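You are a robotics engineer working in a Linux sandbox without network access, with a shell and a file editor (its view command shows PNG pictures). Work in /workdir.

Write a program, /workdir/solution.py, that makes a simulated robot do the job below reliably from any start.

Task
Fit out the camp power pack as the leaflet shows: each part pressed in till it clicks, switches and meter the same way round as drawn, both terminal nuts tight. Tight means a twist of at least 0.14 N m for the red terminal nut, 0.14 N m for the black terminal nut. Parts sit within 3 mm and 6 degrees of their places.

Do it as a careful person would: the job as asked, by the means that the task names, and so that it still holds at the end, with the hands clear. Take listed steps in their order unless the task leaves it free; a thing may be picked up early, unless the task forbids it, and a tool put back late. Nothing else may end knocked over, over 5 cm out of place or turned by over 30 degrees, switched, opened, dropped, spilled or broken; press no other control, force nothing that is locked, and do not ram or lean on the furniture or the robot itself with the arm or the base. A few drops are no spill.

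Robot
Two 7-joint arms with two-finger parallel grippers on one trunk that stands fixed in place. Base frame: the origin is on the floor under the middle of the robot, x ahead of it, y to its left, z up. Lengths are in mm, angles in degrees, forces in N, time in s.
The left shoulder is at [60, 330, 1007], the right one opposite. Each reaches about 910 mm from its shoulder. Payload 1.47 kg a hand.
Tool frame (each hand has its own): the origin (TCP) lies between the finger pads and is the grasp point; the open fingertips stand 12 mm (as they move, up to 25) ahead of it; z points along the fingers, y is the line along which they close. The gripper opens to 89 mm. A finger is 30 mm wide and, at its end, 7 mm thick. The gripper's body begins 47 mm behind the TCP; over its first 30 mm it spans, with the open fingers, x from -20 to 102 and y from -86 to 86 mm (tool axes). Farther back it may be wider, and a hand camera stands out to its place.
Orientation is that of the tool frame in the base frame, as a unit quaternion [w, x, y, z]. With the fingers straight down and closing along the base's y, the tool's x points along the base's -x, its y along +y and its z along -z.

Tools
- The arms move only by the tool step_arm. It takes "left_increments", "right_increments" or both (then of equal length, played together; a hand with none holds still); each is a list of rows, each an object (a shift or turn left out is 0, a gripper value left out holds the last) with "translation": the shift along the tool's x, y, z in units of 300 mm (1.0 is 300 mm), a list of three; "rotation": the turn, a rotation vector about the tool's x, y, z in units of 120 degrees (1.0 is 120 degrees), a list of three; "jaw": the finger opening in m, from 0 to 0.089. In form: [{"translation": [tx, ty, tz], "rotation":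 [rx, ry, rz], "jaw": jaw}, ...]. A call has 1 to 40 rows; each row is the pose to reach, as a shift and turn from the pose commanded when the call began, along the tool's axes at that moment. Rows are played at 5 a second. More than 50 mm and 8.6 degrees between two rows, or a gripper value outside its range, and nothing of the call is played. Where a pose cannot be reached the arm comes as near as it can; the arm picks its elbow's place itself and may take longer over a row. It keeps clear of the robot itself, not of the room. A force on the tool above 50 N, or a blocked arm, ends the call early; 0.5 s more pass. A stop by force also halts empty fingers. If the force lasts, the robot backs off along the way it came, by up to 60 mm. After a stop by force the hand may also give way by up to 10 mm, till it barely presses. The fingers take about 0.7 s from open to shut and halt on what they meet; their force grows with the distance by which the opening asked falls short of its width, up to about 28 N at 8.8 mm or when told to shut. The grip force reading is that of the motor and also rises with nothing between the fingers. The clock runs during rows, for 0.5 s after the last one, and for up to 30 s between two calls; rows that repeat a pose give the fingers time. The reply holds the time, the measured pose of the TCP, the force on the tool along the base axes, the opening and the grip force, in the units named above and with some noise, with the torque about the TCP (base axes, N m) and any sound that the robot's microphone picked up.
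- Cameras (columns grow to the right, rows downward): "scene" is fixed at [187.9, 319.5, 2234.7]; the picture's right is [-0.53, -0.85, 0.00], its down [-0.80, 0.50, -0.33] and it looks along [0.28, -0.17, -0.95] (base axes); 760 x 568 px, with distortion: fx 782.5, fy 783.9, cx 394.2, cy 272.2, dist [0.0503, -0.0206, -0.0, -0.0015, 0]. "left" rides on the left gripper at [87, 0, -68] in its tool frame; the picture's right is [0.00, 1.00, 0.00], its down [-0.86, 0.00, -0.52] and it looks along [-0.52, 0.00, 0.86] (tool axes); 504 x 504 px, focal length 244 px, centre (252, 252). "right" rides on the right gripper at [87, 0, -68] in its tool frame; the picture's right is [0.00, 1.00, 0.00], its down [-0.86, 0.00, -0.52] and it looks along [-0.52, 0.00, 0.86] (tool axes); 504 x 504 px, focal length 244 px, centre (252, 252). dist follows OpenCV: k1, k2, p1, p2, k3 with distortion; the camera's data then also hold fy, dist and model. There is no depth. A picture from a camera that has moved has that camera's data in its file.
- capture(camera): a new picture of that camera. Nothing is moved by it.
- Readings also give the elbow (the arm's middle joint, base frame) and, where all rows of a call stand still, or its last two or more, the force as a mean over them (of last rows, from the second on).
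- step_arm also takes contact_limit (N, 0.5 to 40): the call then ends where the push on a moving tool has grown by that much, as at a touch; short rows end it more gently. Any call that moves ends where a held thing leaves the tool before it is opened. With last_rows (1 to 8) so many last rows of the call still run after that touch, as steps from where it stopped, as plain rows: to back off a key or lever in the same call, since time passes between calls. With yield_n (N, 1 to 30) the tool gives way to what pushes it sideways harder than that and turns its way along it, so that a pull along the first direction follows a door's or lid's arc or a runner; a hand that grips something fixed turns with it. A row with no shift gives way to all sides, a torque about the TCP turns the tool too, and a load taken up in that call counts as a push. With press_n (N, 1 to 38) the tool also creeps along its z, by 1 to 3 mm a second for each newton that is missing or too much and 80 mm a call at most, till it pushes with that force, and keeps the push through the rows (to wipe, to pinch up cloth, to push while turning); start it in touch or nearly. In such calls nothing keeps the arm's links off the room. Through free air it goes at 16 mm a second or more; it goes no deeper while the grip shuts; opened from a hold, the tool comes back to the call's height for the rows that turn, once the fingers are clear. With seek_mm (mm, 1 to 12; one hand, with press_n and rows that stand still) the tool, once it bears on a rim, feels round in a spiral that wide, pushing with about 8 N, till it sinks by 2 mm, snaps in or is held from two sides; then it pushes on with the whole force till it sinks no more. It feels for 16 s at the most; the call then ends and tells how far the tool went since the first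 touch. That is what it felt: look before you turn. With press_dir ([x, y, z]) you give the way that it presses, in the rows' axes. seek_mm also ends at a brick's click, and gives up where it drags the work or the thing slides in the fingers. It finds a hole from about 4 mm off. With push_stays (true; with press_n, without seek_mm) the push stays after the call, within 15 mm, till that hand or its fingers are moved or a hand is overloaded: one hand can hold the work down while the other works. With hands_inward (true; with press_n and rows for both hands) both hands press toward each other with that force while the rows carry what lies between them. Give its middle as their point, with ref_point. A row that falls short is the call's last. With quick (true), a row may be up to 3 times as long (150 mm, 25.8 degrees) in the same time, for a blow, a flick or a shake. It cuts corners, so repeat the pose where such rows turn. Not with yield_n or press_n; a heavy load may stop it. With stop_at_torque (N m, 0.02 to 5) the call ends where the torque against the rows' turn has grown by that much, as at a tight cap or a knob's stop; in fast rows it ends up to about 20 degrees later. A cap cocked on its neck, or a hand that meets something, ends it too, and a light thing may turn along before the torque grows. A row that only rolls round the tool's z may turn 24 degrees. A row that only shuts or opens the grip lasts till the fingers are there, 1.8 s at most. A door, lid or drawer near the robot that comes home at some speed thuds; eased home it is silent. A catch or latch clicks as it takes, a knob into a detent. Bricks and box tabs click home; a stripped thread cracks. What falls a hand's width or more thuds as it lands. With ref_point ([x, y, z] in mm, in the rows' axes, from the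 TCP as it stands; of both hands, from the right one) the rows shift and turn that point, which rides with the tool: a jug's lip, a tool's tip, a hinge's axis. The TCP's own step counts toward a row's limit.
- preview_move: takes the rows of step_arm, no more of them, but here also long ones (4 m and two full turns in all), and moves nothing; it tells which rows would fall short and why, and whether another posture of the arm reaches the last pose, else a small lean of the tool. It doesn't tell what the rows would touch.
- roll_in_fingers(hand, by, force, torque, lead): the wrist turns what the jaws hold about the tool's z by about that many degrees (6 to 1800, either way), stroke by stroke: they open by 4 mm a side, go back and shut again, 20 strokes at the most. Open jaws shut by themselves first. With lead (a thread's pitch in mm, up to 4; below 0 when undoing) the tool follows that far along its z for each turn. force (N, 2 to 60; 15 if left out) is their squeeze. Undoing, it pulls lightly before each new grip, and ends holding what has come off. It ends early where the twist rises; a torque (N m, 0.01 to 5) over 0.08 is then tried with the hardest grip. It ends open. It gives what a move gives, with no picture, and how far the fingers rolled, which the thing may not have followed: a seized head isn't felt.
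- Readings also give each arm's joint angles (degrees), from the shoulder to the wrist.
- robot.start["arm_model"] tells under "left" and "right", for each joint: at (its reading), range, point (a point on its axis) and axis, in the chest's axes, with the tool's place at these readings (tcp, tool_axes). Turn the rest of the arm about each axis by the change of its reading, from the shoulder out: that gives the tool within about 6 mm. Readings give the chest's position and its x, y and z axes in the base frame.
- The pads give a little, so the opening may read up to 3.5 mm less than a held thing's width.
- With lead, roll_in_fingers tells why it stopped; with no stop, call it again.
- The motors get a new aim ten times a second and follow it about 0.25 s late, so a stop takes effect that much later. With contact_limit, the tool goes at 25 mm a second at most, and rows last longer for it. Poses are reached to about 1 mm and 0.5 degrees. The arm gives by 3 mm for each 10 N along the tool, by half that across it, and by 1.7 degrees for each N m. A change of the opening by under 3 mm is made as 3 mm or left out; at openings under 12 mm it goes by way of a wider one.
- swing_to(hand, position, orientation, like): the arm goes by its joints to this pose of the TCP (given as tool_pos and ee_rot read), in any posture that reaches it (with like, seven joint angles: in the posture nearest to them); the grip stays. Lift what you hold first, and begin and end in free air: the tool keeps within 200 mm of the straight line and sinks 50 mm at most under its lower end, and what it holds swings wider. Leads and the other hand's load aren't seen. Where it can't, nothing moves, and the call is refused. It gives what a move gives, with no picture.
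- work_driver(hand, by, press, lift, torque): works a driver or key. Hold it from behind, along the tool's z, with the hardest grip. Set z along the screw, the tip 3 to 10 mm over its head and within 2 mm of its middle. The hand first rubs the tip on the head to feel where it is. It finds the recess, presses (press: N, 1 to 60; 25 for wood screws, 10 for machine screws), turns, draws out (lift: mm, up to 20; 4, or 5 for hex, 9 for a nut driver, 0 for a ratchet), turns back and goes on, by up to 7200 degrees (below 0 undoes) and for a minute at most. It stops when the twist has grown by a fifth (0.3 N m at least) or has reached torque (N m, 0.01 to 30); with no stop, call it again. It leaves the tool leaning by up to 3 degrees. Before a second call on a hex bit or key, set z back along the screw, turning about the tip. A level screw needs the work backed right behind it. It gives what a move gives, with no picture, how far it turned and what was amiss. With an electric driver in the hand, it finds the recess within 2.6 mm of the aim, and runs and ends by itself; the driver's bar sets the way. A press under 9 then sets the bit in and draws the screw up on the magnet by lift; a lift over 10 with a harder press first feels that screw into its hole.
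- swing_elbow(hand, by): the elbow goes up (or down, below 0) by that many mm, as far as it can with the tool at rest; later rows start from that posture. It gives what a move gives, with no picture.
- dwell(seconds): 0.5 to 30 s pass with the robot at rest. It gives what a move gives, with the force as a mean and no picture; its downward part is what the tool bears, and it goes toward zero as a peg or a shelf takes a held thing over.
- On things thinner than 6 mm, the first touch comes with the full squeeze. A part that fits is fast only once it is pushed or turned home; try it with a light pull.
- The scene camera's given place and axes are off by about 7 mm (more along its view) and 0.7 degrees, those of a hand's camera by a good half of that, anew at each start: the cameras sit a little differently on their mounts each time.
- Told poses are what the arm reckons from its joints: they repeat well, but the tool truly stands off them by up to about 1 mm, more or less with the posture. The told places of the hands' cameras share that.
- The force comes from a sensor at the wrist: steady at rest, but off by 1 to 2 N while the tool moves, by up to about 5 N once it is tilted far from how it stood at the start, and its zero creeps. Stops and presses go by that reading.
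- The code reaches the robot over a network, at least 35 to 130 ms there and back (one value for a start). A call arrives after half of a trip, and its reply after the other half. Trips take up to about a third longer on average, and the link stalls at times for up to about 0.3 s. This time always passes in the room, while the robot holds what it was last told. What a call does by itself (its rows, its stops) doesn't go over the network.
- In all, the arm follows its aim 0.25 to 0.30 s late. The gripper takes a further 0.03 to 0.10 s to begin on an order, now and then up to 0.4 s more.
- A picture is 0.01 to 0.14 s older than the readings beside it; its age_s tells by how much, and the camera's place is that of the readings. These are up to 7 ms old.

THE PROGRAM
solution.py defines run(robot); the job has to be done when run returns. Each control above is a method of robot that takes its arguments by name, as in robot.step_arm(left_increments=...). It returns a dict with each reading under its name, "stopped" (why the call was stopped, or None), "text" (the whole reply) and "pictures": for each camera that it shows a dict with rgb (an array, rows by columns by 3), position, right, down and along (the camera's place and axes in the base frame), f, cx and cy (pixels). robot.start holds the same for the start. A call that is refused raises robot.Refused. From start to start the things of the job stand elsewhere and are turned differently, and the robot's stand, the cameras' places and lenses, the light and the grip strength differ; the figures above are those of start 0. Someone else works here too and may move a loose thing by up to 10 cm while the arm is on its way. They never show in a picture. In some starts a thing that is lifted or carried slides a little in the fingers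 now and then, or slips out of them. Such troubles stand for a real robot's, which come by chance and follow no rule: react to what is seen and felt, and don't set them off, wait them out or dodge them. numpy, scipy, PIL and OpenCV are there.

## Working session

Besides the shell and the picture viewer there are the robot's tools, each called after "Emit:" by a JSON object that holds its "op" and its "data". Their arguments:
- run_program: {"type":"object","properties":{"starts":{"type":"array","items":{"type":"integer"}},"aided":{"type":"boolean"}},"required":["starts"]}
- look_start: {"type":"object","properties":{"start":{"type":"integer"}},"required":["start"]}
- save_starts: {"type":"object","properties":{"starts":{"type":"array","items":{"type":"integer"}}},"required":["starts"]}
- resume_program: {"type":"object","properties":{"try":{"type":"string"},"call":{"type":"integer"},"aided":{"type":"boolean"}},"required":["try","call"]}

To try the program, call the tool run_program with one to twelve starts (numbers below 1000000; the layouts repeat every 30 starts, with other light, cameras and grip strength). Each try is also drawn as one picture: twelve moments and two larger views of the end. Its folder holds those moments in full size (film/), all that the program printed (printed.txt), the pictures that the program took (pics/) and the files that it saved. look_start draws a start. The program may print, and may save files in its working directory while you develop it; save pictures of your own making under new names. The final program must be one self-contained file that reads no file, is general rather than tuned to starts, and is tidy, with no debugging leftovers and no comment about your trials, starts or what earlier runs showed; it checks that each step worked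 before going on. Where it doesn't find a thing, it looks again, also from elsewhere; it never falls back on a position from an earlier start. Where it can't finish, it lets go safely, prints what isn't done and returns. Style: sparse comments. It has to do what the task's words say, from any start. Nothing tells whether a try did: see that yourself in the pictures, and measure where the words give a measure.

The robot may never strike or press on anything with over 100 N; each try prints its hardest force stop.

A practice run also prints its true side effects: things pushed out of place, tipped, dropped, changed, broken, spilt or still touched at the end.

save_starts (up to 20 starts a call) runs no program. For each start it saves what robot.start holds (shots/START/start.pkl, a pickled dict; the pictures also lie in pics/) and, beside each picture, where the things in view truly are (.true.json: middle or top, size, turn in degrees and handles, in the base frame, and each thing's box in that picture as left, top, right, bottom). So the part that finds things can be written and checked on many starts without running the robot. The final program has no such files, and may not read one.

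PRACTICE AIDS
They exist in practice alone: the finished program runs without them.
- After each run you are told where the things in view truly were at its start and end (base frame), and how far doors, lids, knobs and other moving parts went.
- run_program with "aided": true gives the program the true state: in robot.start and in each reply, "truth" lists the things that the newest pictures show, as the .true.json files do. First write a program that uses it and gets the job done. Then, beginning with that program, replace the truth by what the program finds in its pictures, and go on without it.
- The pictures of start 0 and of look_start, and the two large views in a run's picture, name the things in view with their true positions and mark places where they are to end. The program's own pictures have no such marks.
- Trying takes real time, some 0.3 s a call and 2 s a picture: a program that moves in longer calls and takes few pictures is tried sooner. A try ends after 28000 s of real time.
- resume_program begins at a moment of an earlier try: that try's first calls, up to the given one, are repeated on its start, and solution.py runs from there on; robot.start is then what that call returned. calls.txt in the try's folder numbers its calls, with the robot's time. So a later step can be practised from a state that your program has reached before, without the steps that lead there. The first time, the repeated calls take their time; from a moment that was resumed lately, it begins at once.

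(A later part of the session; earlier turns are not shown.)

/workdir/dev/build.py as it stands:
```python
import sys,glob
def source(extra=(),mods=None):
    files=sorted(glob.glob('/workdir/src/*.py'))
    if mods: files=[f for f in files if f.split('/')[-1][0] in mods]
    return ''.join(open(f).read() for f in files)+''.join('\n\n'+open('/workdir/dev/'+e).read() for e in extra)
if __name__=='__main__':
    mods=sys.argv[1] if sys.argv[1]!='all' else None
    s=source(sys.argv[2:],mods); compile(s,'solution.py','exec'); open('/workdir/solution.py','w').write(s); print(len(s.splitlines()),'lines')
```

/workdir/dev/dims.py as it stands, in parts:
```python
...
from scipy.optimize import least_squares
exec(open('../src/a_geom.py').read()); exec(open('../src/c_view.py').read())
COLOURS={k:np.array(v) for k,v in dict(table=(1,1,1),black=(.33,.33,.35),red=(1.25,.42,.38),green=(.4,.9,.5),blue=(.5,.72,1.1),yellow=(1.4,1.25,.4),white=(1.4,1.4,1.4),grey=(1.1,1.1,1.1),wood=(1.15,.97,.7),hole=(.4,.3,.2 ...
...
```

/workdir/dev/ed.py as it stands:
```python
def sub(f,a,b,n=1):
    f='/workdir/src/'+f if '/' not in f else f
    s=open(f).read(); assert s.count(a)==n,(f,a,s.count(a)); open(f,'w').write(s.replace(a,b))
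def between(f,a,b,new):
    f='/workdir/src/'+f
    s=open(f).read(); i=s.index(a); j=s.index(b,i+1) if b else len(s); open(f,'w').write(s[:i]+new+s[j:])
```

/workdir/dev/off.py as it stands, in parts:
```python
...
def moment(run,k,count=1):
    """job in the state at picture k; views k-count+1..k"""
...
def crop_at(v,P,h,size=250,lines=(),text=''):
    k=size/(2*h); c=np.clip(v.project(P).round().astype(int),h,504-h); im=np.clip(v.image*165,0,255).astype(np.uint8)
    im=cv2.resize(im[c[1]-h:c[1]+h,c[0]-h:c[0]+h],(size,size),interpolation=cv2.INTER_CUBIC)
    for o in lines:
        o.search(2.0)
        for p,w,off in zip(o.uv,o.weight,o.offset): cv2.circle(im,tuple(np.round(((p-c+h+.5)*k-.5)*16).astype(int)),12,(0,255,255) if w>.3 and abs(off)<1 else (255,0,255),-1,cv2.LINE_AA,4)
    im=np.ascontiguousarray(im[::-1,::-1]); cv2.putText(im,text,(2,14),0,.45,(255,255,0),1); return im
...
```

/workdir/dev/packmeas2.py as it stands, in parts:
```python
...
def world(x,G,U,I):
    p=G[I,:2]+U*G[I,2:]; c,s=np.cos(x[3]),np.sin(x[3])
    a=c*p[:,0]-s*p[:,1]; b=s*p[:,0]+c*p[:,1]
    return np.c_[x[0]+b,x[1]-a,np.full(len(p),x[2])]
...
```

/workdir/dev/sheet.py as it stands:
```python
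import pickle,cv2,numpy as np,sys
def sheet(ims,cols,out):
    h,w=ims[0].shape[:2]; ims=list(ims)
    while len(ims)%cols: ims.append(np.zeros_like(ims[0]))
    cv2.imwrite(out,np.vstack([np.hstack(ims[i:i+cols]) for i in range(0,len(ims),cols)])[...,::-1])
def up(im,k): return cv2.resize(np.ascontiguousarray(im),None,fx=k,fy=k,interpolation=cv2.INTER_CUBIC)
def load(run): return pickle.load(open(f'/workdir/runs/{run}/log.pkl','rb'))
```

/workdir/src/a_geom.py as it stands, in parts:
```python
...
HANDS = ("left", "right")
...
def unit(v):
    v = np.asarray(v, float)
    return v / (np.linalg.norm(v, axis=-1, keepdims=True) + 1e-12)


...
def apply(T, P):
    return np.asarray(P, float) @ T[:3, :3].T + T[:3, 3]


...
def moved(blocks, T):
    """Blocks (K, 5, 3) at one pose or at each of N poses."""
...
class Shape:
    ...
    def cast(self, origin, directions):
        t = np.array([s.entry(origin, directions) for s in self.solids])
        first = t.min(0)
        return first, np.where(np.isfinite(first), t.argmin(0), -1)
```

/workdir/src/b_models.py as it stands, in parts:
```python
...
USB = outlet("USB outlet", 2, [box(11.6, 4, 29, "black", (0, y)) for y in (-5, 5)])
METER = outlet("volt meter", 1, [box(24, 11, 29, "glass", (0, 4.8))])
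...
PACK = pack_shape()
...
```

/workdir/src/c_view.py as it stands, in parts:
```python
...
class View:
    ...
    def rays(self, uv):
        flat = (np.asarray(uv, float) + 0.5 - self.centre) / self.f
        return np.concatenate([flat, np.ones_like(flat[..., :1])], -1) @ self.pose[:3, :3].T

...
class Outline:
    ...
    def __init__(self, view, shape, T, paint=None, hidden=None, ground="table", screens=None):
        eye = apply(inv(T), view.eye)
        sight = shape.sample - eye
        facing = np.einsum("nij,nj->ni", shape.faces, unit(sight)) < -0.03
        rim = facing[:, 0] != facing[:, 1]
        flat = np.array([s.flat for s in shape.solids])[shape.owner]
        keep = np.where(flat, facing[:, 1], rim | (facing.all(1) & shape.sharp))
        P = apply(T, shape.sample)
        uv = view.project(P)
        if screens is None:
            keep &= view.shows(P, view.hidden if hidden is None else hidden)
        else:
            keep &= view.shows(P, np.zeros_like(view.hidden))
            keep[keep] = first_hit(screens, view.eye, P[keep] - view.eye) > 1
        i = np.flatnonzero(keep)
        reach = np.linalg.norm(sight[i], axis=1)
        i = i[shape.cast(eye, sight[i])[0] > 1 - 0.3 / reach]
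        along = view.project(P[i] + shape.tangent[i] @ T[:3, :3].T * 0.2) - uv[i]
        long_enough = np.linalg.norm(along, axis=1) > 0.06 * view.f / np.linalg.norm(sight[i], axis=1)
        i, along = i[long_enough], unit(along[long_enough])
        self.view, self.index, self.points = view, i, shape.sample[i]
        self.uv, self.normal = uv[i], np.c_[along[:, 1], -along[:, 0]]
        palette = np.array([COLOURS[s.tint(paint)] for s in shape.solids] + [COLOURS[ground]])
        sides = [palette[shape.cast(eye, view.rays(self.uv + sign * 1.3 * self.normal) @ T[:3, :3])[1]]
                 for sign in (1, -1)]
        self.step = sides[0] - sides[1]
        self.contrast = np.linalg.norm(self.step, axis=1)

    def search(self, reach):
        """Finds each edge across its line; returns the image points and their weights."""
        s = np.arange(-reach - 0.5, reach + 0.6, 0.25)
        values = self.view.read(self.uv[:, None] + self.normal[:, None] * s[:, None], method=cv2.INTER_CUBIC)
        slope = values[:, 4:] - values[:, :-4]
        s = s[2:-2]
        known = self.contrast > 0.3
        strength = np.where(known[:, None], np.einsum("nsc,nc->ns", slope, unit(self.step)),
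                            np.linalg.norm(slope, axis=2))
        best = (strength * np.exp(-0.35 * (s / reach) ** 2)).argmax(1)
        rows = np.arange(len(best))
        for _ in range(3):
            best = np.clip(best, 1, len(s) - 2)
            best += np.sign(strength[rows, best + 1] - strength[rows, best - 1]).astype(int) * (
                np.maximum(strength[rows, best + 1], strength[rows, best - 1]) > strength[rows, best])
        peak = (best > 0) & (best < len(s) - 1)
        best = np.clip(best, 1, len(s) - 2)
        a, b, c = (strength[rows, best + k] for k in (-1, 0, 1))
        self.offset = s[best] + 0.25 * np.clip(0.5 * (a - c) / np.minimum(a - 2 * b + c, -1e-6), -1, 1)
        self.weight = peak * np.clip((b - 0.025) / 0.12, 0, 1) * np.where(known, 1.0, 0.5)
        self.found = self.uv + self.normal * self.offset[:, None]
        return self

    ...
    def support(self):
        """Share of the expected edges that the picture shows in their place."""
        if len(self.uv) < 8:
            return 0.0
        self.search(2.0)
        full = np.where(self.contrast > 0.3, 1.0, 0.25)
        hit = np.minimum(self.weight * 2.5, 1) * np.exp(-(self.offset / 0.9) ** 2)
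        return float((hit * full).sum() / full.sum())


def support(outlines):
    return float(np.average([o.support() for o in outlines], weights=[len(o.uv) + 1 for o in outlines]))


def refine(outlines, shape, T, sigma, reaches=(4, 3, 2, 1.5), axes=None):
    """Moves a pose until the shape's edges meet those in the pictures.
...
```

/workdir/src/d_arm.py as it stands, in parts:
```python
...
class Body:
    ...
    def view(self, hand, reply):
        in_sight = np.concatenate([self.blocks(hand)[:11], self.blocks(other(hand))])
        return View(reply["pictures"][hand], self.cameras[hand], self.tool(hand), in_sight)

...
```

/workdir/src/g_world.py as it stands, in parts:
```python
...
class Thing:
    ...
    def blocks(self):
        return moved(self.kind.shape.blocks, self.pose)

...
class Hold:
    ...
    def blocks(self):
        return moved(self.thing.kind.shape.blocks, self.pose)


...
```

View /tmp/a.png

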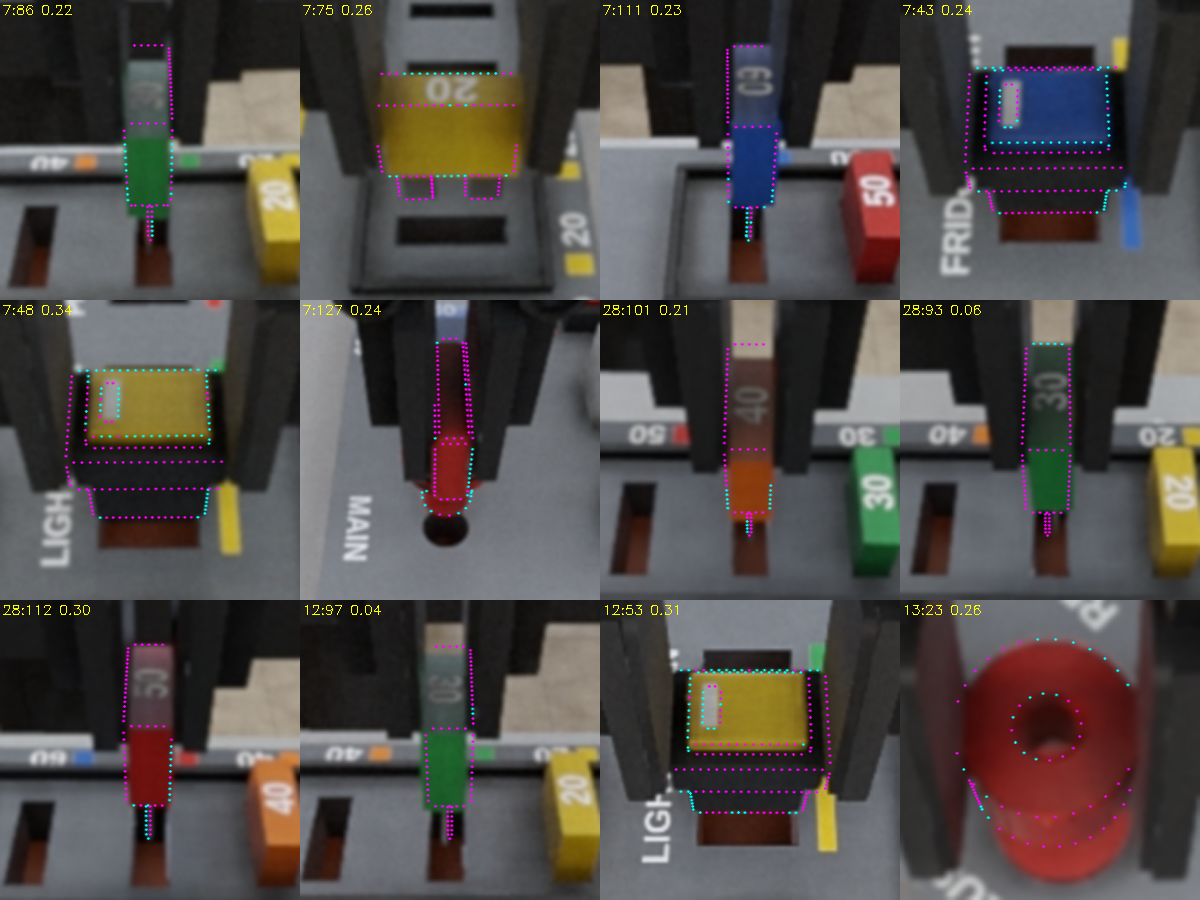

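```bash
cd /workdir; sed -n '1,30p' src/a_geom.py; grep -n "^def \|^class " src/a_geom.py; sed -n '/^class Shape/,/^def block(/p' src/a_geom.py; sed -n '/^def first_hit/,/^$/p' src/a_geom.py
```

```text
"""Fits out the camp power pack: nuts, outlets, meter, switches, relays, fuses, cover, key."""
import functools
import itertools
import re

import cv2
import numpy as np
from numpy.lib.stride_tricks import sliding_window_view
from scipy import ndimage
from scipy.spatial import ConvexHull
from scipy.spatial.transform import Rotation

HANDS = ("left", "right")
EX, EY, EZ = np.eye(3)


# ---------------------------------------------------------------- geometry

def unit(v):
    v = np.asarray(v, float)
    return v / (np.linalg.norm(v, axis=-1, keepdims=True) + 1e-12)


def rotvec(w):
    return cv2.Rodrigues(np.asarray(w, float))[0]


def rot(axis, degrees):
    return rotvec(unit(axis) * np.radians(degrees))

19:def unit(v):
24:def rotvec(w):
28:def rot(axis, degrees):
32:def turn_of(R):
37:def angle(a, b):
41:def heading(v):
45:def wrap(a):
49:def ramp(x, zero, one):
53:def square(centre, count, cell):
59:def pose(R=None, p=(0, 0, 0)):
67:def shift(x=0.0, y=0.0, z=0.0):
71:def inv(T):
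75:def apply(T, P):
79:def gap(A, B):
85:def blend(A, B, t):
90:def tool_axes(side, tilt=0.0):
95:def corners(lo, hi):
101:def block(lo, hi, grow=0.0):
106:def moved(blocks, T):
115:def block_corners(blocks):
120:def lowest(blocks, R):
127:def first_hit(blocks, origin, directions):
136:def clearance(groups, obstacles, far=60.0):
159:class Solid:
210:def levels(z, chamfer):
218:def box(sx, sy, z, colour, at=(0, 0), chamfer=(0, 0)):
224:def disc(d, z, colour, at=(0, 0), chamfer=(0, 0), n=32):
231:class Shape:
class Shape:
    """Solids with sample points along their edges."""

    def __init__(self, solids, spacing=1.6):
        self.solids = solids
        self.points = np.vstack([s.points for s in solids])
        self.lo, self.hi = self.points.min(0), self.points.max(0)
        self.middle = (self.lo + self.hi) / 2
        self.blocks = np.concatenate([s.blocks() for s in solids if not s.flat])
        self.edges = np.vstack([s.edges for s in solids])
        owner = np.concatenate([np.full(len(s.edges), i) for i, s in enumerate(solids)])
        a, b = self.edges[:, 0:3], self.edges[:, 3:6]
        length = np.linalg.norm(b - a, axis=1)
        counts = np.where(length < 2.0, length > 1.9, np.maximum(1, length // spacing)).astype(int)
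        counts[(length < 2.0) & (np.abs(b - a)[:, 2] < 1e-6) & (np.arange(len(a)) % 2 == 0)] = 1
        self.edge = np.repeat(np.arange(len(a)), counts)
        t = np.concatenate([(np.arange(c) + 1) / (c + 1) for c in counts])
        self.sample = a[self.edge] + (b - a)[self.edge] * t[:, None]
        self.tangent = unit(b - a)[self.edge]
        self.faces = self.edges[self.edge, 6:12].reshape(-1, 2, 3)
        self.sharp = self.edges[self.edge, 12] > 0
        self.owner = owner[self.edge]

    def cast(self, origin, directions):
        t = np.array([s.entry(origin, directions) for s in self.solids])
        first = t.min(0)
        return first, np.where(np.isfinite(first), t.argmin(0), -1)
def first_hit(blocks, origin, directions):
    """Ray parameter at which each ray first enters one of the blocks."""
    start = np.einsum("kij,kj->ki", blocks[:, :3], origin - blocks[:, 3])
    slope = np.einsum("kij,nj->nki", blocks[:, :3], directions) + 1e-9
    ends = np.array([(sign * blocks[:, 4] - start) / slope for sign in (1, -1)])
    first, last = ends.min(0).max(2), ends.max(0).min(2)
    return np.where((first < last) & (first > 0), first, np.inf).min(1)
```

```bash
cd /workdir/dev; export OMP_NUM_THREADS=1 OPENBLAS_NUM_THREADS=1; python - <<'E'
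from ed import *
f='c_view.py'
sub(f,'''        sides = [palette[shape.cast(eye, view.rays(self.uv + sign * 1.3 * self.normal) @ T[:3, :3])[1]]
                 for sign in (1, -1)]
        self.step = sides[0] - sides[1]
        self.contrast = np.linalg.norm(self.step, axis=1)
''','''        sides = [shape.cast(eye, view.rays(self.uv + sign * 1.3 * self.normal) @ T[:3, :3])[1] for sign in (1, -1)]
        step = self.steps(palette, *sides)
        self.step, self.known = unit(step), np.linalg.norm(step, axis=1) > 0.3

    @staticmethod
    def steps(palette, ahead, behind):
        return palette[ahead] - palette[behind]

    def strength(self, ahead, behind):
        """How plainly colours on the two sides of each edge, at several places, show that edge."""
        slope = ahead - behind
        return np.where(self.known[:, None], np.einsum("nsc,nc->ns", slope, self.step), np.linalg.norm(slope, axis=2))
''')
sub(f,'''        slope = values[:, 4:] - values[:, :-4]
        s = s[2:-2]
        known = self.contrast > 0.3
        strength = np.where(known[:, None], np.einsum("nsc,nc->ns", slope, unit(self.step)),
                            np.linalg.norm(slope, axis=2))
''','''        strength, s = self.strength(values[:, 4:], values[:, :-4]), s[2:-2]
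''')
sub(f,'np.where(known, 1.0, 0.5)','np.where(self.known, 1.0, 0.5)')
sub(f,'np.where(self.contrast > 0.3, 1.0, 0.25)','np.where(self.known, 1.0, 0.25)')
sub(f,'''def support(outlines):''','''class ShadedOutline(Outline):
    """The outline of a part in the hand's shadow, before a ground of any brightness."""

    @staticmethod
    def steps(palette, ahead, behind):
        shade = np.log(palette + 0.12)
        step = shade[ahead] - shade[behind]
        on_rim, black = (ahead < 0) != (behind < 0), shade[np.maximum(ahead, behind)].max(1) < -0.6
        return step - step.mean(1, keepdims=True) * (on_rim & ~black)[:, None]

    def strength(self, ahead, behind):
        slope = np.log((np.maximum(ahead, 0) + 0.12) / (np.maximum(behind, 0) + 0.12))
        step = (self.step * self.known[:, None])[:, None]
        along = (slope * step).sum(2)
        return along + np.where(self.known, 0.3, 0.8)[:, None] * np.linalg.norm(slope - along[..., None] * step, axis=2)


def support(outlines):''')
E
cat > mkheld.py <<'E'
# collects in-hand pictures: (run, idx, hand, role)
from off import *
import re
out=[]
for run in sys.argv[1:]:
    k=None; mode=None; n=0
    for l in open(f'/workdir/runs/{run}/trace.txt'):
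        if l.startswith(('HAND_OVER','FIT','LAY_DOWN')): mode=l.split()[0]; n=0
        m_=re.search(r'picture #(\d+) (\w+)',l)
        if m_: k=int(m_[1])
        if l.startswith('LOCATE'):
            m,vs=moment(run,k); v=vs[0]; hand=[h for h in HANDS if m.held[h]][0]; h=m.held[hand]
            out.append(dict(run=run,k=k,mode=mode,own=v.hand==hand,hand=hand,kind=h.thing.kind.name,colour=h.thing.colour))
pickle.dump(out,open('held.pkl','wb')); print(len(out))
E
python mkheld.py 027_start{2,7,12,13,15,21,28}
cat > t_loc.py <<'E'
from off import *
def locate2(self, hand, view, sigma=(0.8, 0.2, 0.4, 0.2, 0.5, 0.3)):
    hold, tool = self.held[hand], self.tool(hand)
    thing, shape = hold.thing, hold.thing.kind.shape
    screens = np.concatenate([self.blocks(h)[:13] for h in HANDS] + [moved(PACK.blocks[:1], self.world.pack)])
    def outlines(T):
        return [ShadedOutline(view, shape, T, thing.colour, screens=screens)]
    T = refine(outlines, shape, tool @ hold.pose, np.add(sigma, (0, 0, 0, 0, 0, 3.0 * (thing.kind in (USB, METER)))), (5, 3.5, 2, 1.5), tool[:3,:3])
    return T,outlines(T)[0]
if __name__=='__main__':
  ims=[]
  for a in sys.argv[1:]:
    n,k=a.split(':'); run=n if 'start' in n else f'027_start{n}'; m,vs=moment(run,int(k)); v=vs[0]; hand=[h for h in HANDS if m.held[h]][0]
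    T,o=locate2(m,hand,v); kind=m.held[hand].thing.kind; mid=apply(T,kind.shape.middle)
    ims.append(crop_at(v,mid,int(min(250,1.5*kind.radius*v.f/np.linalg.norm(mid-v.eye))),300,[o],a+f' {o.support():.2f}'))
  sheet(ims,4,"/tmp/a.png")
E
python t_loc.py 7:86 7:75 7:111 7:43 7:48 7:127 28:101 28:93 28:112 12:97 21:63 13:23
```

```text
383
```

View /tmp/a.png

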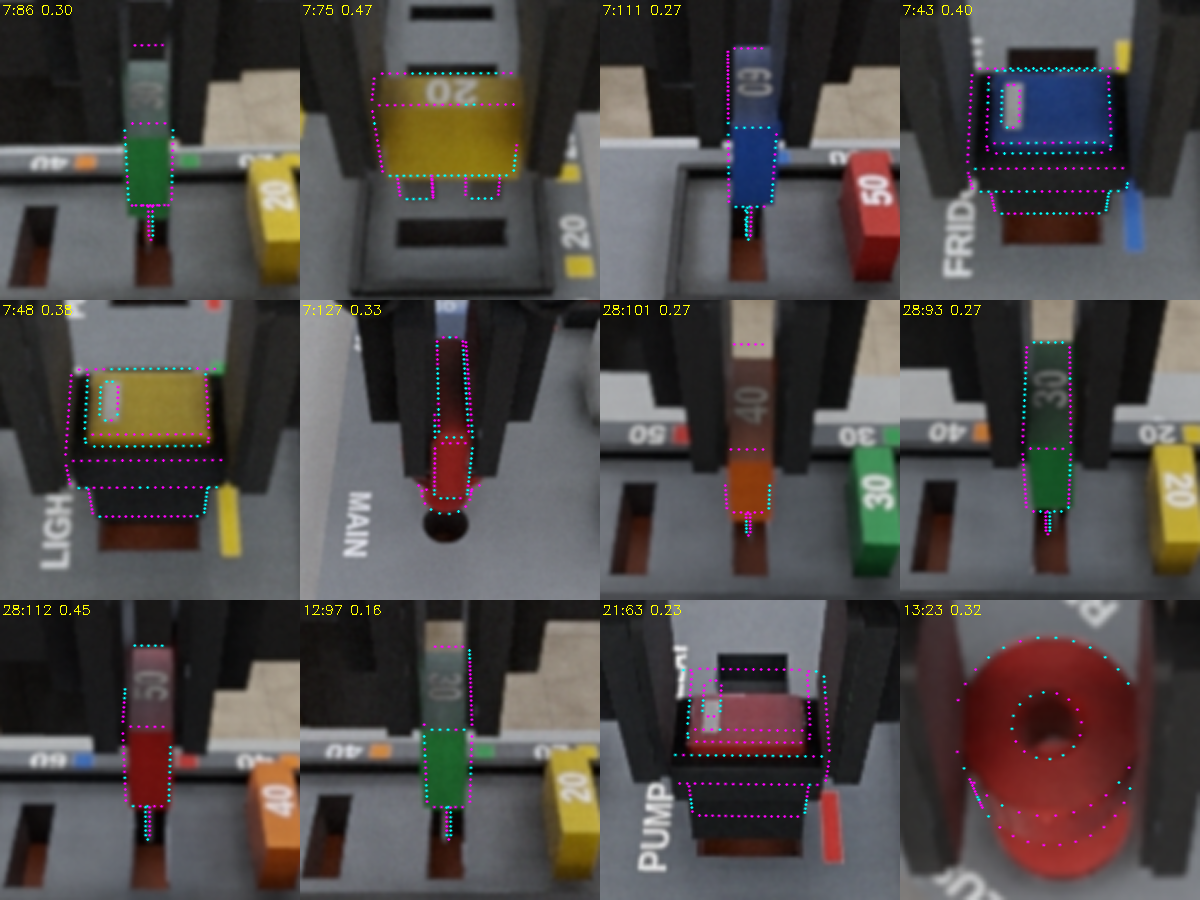

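```bash
cd /workdir; ls src dev | head -100; wc -l src/*.py
```

```text
dev:
allplans.sh
build.py
cal2.pkl
dims.py
dims2.py
dims3.py
ed.py
ev.sh
ex1.py
ex2.py
ex3.py
f.sh
fits.py
geo.py
held.pkl
lib0.py
log.py
mkheld.py
off.py
ortho.py
packmeas.py
packmeas2.py
packs.pkl
pics.py
seg.sh
sheet.py
t_arm.py
t_cal.py
t_grasp.py
t_held.py
t_hov.py
t_loc.py
t_margin.py
t_pack.py
t_plan.py
t_show.py
t_stock.py
t_table.py
t_tmp.py
t_why.py
tr.sh
worlds
x_base.py
x_drag.py
x_e1.py
x_e2.py
x_e3.py
x_e4.py
x_hand.py
x_phys.py
x_prev.py
x_survey.py
x_trace.py
x_w1.py

src:
a_geom.py
b_models.py
c_view.py
d_arm.py
e_find.py
e_stock.py
f_grasp.py
g_world.py
h_move.py
i_plan.py
j_watch.py
k_hands.py
l_fit.py
m_job.py
   257 src/a_geom.py
   101 src/b_models.py
   206 src/c_view.py
   177 src/d_arm.py
   103 src/e_find.py
   193 src/e_stock.py
   111 src/f_grasp.py
    82 src/g_world.py
   146 src/h_move.py
   387 src/i_plan.py
   180 src/j_watch.py
   230 src/k_hands.py
   191 src/l_fit.py
    67 src/m_job.py
  2431 total
```

```bash
cd /workdir; cat src/l_fit.py src/m_job.py
```

```text
# ---------------------------------------------------------------- fitting

PITCH = 1.25
TIGHT = 0.25


class Fitter(Handler):
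    """Presses parts in and screws nuts on."""

    def hover(self, hand):
        """Brings the held part just over its place; returns its pose when fitted, and the nut's stroke."""
        hold, world = self.held[hand], self.world
        kind = hold.thing.kind
        for _ in range(3):
            for short in (0, 3, 7):
                q, cost, strokes = (a[0] for a in self.seating(hand, kind, [inv(hold.pose)], [hold.width], short))
                if np.isfinite(cost.min()):
                    break
            else:
                raise Trouble(f"the {hold.thing} cannot be fitted the way it is held")
            seats = self.site @ shift(z=-kind.sink) @ symmetries(kind)
            above = shift(z=kind.sink + mouth(kind) + 14) @ seats @ inv(hold.pose)
            way = np.argmin(cost + self.detour(hand, world.pack @ above) / 3)
            self.travel(hand, world.pack @ above[way], q[way])
            view = self.picture(hand)
            self.check(hand, self.now)
            pack, fit = self.sight_pack(view, world.pack)
            if fit < 0.3 or gap(pack, world.pack)[0] > 4:
                self.find_pack_again(hand)
                continue
            before = hold.pose
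            self.locate(hand, view, "face")
            if np.all(np.array(gap(before, hold.pose)) < (3, 4)):
                self.go(hand, pack @ shift(z=kind.sink + mouth(kind) + 5) @ seats[way] @ inv(hold.pose), 40)
                self.zero[hand] = self.force(hand)
                return pack @ seats[way], strokes[way]
        raise Trouble(f"the {hold.thing} could not be lined up with its place")

    def find_pack_again(self, hand):
        """Looks at the pack from above with the free hand, in case it has been moved."""
        world, free = self.world, other(hand)
        self.park(hand)
        view = self.look(free, world.pack[:3, 3], 400, heading(world.pack[:3, 3] - self.arms[free].shoulder) + SIDES)
        self.park(free)
        found = [self.sight_pack(view, T) for T in (world.pack, find_pack([view])[0])] if view else []
        pack, fit = max(found, key=lambda f: f[1], default=(None, 0.0))
        if fit < 0.3:
            raise Trouble("the pack is not to be seen")
        for thing in world.things:
            if thing.fitted:
                thing.pose = pack @ inv(world.pack) @ thing.pose
        world.pack, self.known = pack, {}

    def height(self, hand, seat):
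        """How far the held part stands over its seat."""
        return (self.tool(hand) @ self.held[hand].pose - seat)[2, 3]

    def press(self, hand, forces, depth):
        """Pushes down ever harder, till it clicks or the tool has sunk by `depth`; returns the force borne."""
        floor, borne = self.tool(hand)[2, 3] - depth, 0.0
        if self.load(hand)[2] < 3.5:
            self.lower(hand, depth)
        for force in forces:
            if self.clicked or self.tool(hand)[2, 3] < floor + 0.5:
                break
            self.bear(hand, force)
            borne = self.load(hand)[2]
            if not self.clicked and borne < 0.4 * force:
                self.unload(hand)
                self.lower(hand, max(1.0, self.tool(hand)[2, 3] - floor))
        return borne

    def seek(self, hand):
        """Feels round for the hole; True if the tool sank."""
        self.unload(hand)
        before, down = self.tool(hand), -self.tool(hand)[2, :3]
        self.check(hand, self.play(hand, [before] * 5, press_n=9, seek_mm=5, press_dir=down.tolist()))
        self.unload(hand)
        return (before - self.tool(hand))[2, 3] > 1.8

    def fit(self, hand):
        """Fits the held part and makes sure of it."""
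        self.park(other(hand))
        thing = self.held[hand].thing
        seat, stroke = self.hover(hand)
        self.clicked = False
        if thing.kind is NUT:
            self.screw_on(hand, seat, stroke)
        else:
            self.press_in(hand, seat)
        home = self.height(hand, seat) < 4 and self.clicked
        self.unload(hand)
        self.let_go(hand, 9)
        thing.pose, thing.fitted = seat, True
        self.world.things.append(thing)
        self.rise(hand, 50)
        fit, proud = self.inspect(self.picture(hand), thing)
        if thing.kind is not NUT and not home:
            self.push_home(hand, thing)

    def press_in(self, hand, seat):
        kind = self.held[hand].thing.kind
        for _ in range(3):
            self.press(hand, (6, 8), self.height(hand, seat) + 2.5)
            if self.clicked or self.height(hand, seat) < 8.5:
                break
            self.seek(hand)
        else:
            raise Trouble(f"the {kind.name} does not go into its place")
        for again in (True, False):
            if not self.clicked:
                self.press(hand, (12, 15, 19, 22, 25, 28, 28), self.height(hand, seat) + 2.5)
            if self.clicked or not (again and self.height(hand, seat) > 3 and self.seek(hand)):
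                break

    def inspect(self, view, thing):
        """How well a view shows a part in its place, and how far it stands proud."""
        shape = thing.kind.shape
        screens = np.concatenate([view.robot, moved(PACK.blocks[:1], self.world.pack)]
                                 + [t.blocks() for t in self.world.things if t.fitted and t is not thing and t.kind is not COVER])

        def outlines(T):
            return [Outline(view, shape, T, thing.colour, ground="face", screens=screens)]

        poses = [refine(outlines, shape, shift(z=z) @ thing.pose, (0.3, 0.3, 2, 0.5, 0.5, 2), (3, 2, 1.5)) for z in (0, 3, 6)]
        return max((support(outlines(T)), (T - thing.pose)[2, 3]) for T in poses)

    def push_home(self, hand, thing):
        """Presses on a part that stands in its place with the shut fingertips."""
        R = self.tool(hand)[:3, :3]
        top = apply(thing.pose, (0, 0, thing.kind.shape.hi[2]))
        self.jaws(hand, 0)
        self.go(hand, pose(R, top - lowest(hand_blocks(0.0)[:2], R) + 14 * EZ), 60)
        self.zero[hand] = self.force(hand)
        borne = self.press(hand, (12, 20, 26, 31, 35, 39, 42, 44, 44), 26)
        self.unload(hand)
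        self.rise(hand, 40)
        self.jaws(hand, 45)
        fit, proud = self.inspect(self.picture(hand), thing)
        if not self.clicked and not (borne > 40 and fit > 0.3 and proud < 2):
            raise Trouble(f"the {thing} did not click in")

    def twist(self, hand, axis):
        """The torque on the tool about an upright axis."""
        lever = (self.tool(hand)[:3, 3] - axis) / 1000
        return self.now[hand + "_wrist_torque"][2] + np.cross(lever, self.load(hand))[2]

    def screw_on(self, hand, seat, stroke):
        hold = self.held[hand]
        self.press(hand, (4, 5, 5), self.height(hand, seat) - 3)
        if self.height(hand, seat) > 9.5:
            self.seek(hand)
            self.press(hand, (4, 4), 6)
        if not 3.5 < self.height(hand, seat) < 9.5:
            raise Trouble("the nut does not go onto its stud")
        start, above = self.tool(hand), self.height(hand, seat)
        axis = (start @ hold.pose)[:3, 3]

        def about(degrees):
            return shift(*axis) @ pose(rot(EZ, degrees)) @ shift(*-axis)

        def arc(T, first, last, step=8):
            return [about(a) @ T for a in np.linspace(first, last, int(np.ceil(abs(last - first) / step)) + 1)[1:]]

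        total, stopped, free = 0.0, False, 0.0
        while total < 3600:
            self.bear(hand, 3.0)
            if stopped:
                for _ in range(int(min(stroke, 60) // 3)):
                    self.check(hand, self.play(hand, arc(self.tool(hand), 0, -3), hold=2))
                    if self.twist(hand, axis) - free > TIGHT:
                        return
                stopped = self.twist(hand, axis) - free > 0.1
                if self.twist(hand, axis) - free > 0.17:
                    return
            else:
                reply = self.play(hand, arc(self.tool(hand), 0, -stroke), stop_at_torque=0.12)
                self.check(hand, reply)
                stopped = bool(reply["stopped"])
            turned = (heading(start[:3, 1]) - heading(self.tool(hand)[:3, 1]) + 20) % 360 - 20
            total += max(turned, 20)
            self.unload(hand, 5.0)
            self.jaws(hand, hold.width + 9)
            back = arc(shift(z=-min(above, total / 360 * PITCH)) @ start, -max(turned, 1), 0, 15)
            self.play(hand, back, hold=1, quick=True)
            self.zero[hand] = self.force(hand)
            free = self.twist(hand, axis)
            self.jaws(hand, hold.width - 12)
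        raise Trouble("the nut does not get tight")


# ---------------------------------------------------------------- the job

class Job(Fitter):
    """Works through the leaflet's steps."""

    def step(self, kind, colour, x, y):
        """Fits one part, taking up the work again after mishaps."""
        self.aim_at(x, y)
        for attempt in range(8):
            try:
                return self.bring(kind, colour)
            except Trouble as trouble:
                print(f"{colour} {kind.name}: {trouble}")
                self.known = {}
                self.recover()
                if isinstance(trouble, Lost):
                    break
        raise Trouble(f"the {colour} {kind.name} could not be fitted")

    def bring(self, kind, colour):
        if kind is COVER:
            self.free_key()
        hand = self.fetch(kind, colour)
        if self.held[hand].rest[2, 2] < 0.9:
            self.hand_over(hand)
            hand = other(hand)
        self.fit(hand)

    def free_key(self):
        """Moves the key out now if that takes the cover, which will not be at hand later."""
        for _ in range(3):
            key = self.candidates(KEY, "red")[0]
            plan = None if self.any_picks(key) else self.slide_plan(key)
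            if not (isinstance(plan, Slide) and plan.means == "stick"):
                return
            self.slide(plan)

    def recover(self):
        """Frees the hands and lays down what they hold."""
        for hand in sorted(HANDS, key=lambda h: bool(self.held[h])):
            for _ in range(3):
                try:
                    self.unload(hand, 8.0)
                    if self.held[hand]:
                        self.set_aside(hand)
                    self.park(hand)
                    break
                except Trouble as trouble:
                    print(f"{hand} hand: {trouble}")


def run(robot):
    job, done = Job(robot), 0
    try:
        job.survey()
        for step in STEPS:
            job.step(*step)
            done += 1
    except Trouble as trouble:
        print(f"Stopped: {trouble}.")
    job.recover()
    if done < len(STEPS):
        print("Not fitted: " + ", ".join(f"{colour} {kind.name}" for kind, colour, _, _ in STEPS[done:]))
    else:
        print("All parts are fitted.")
```

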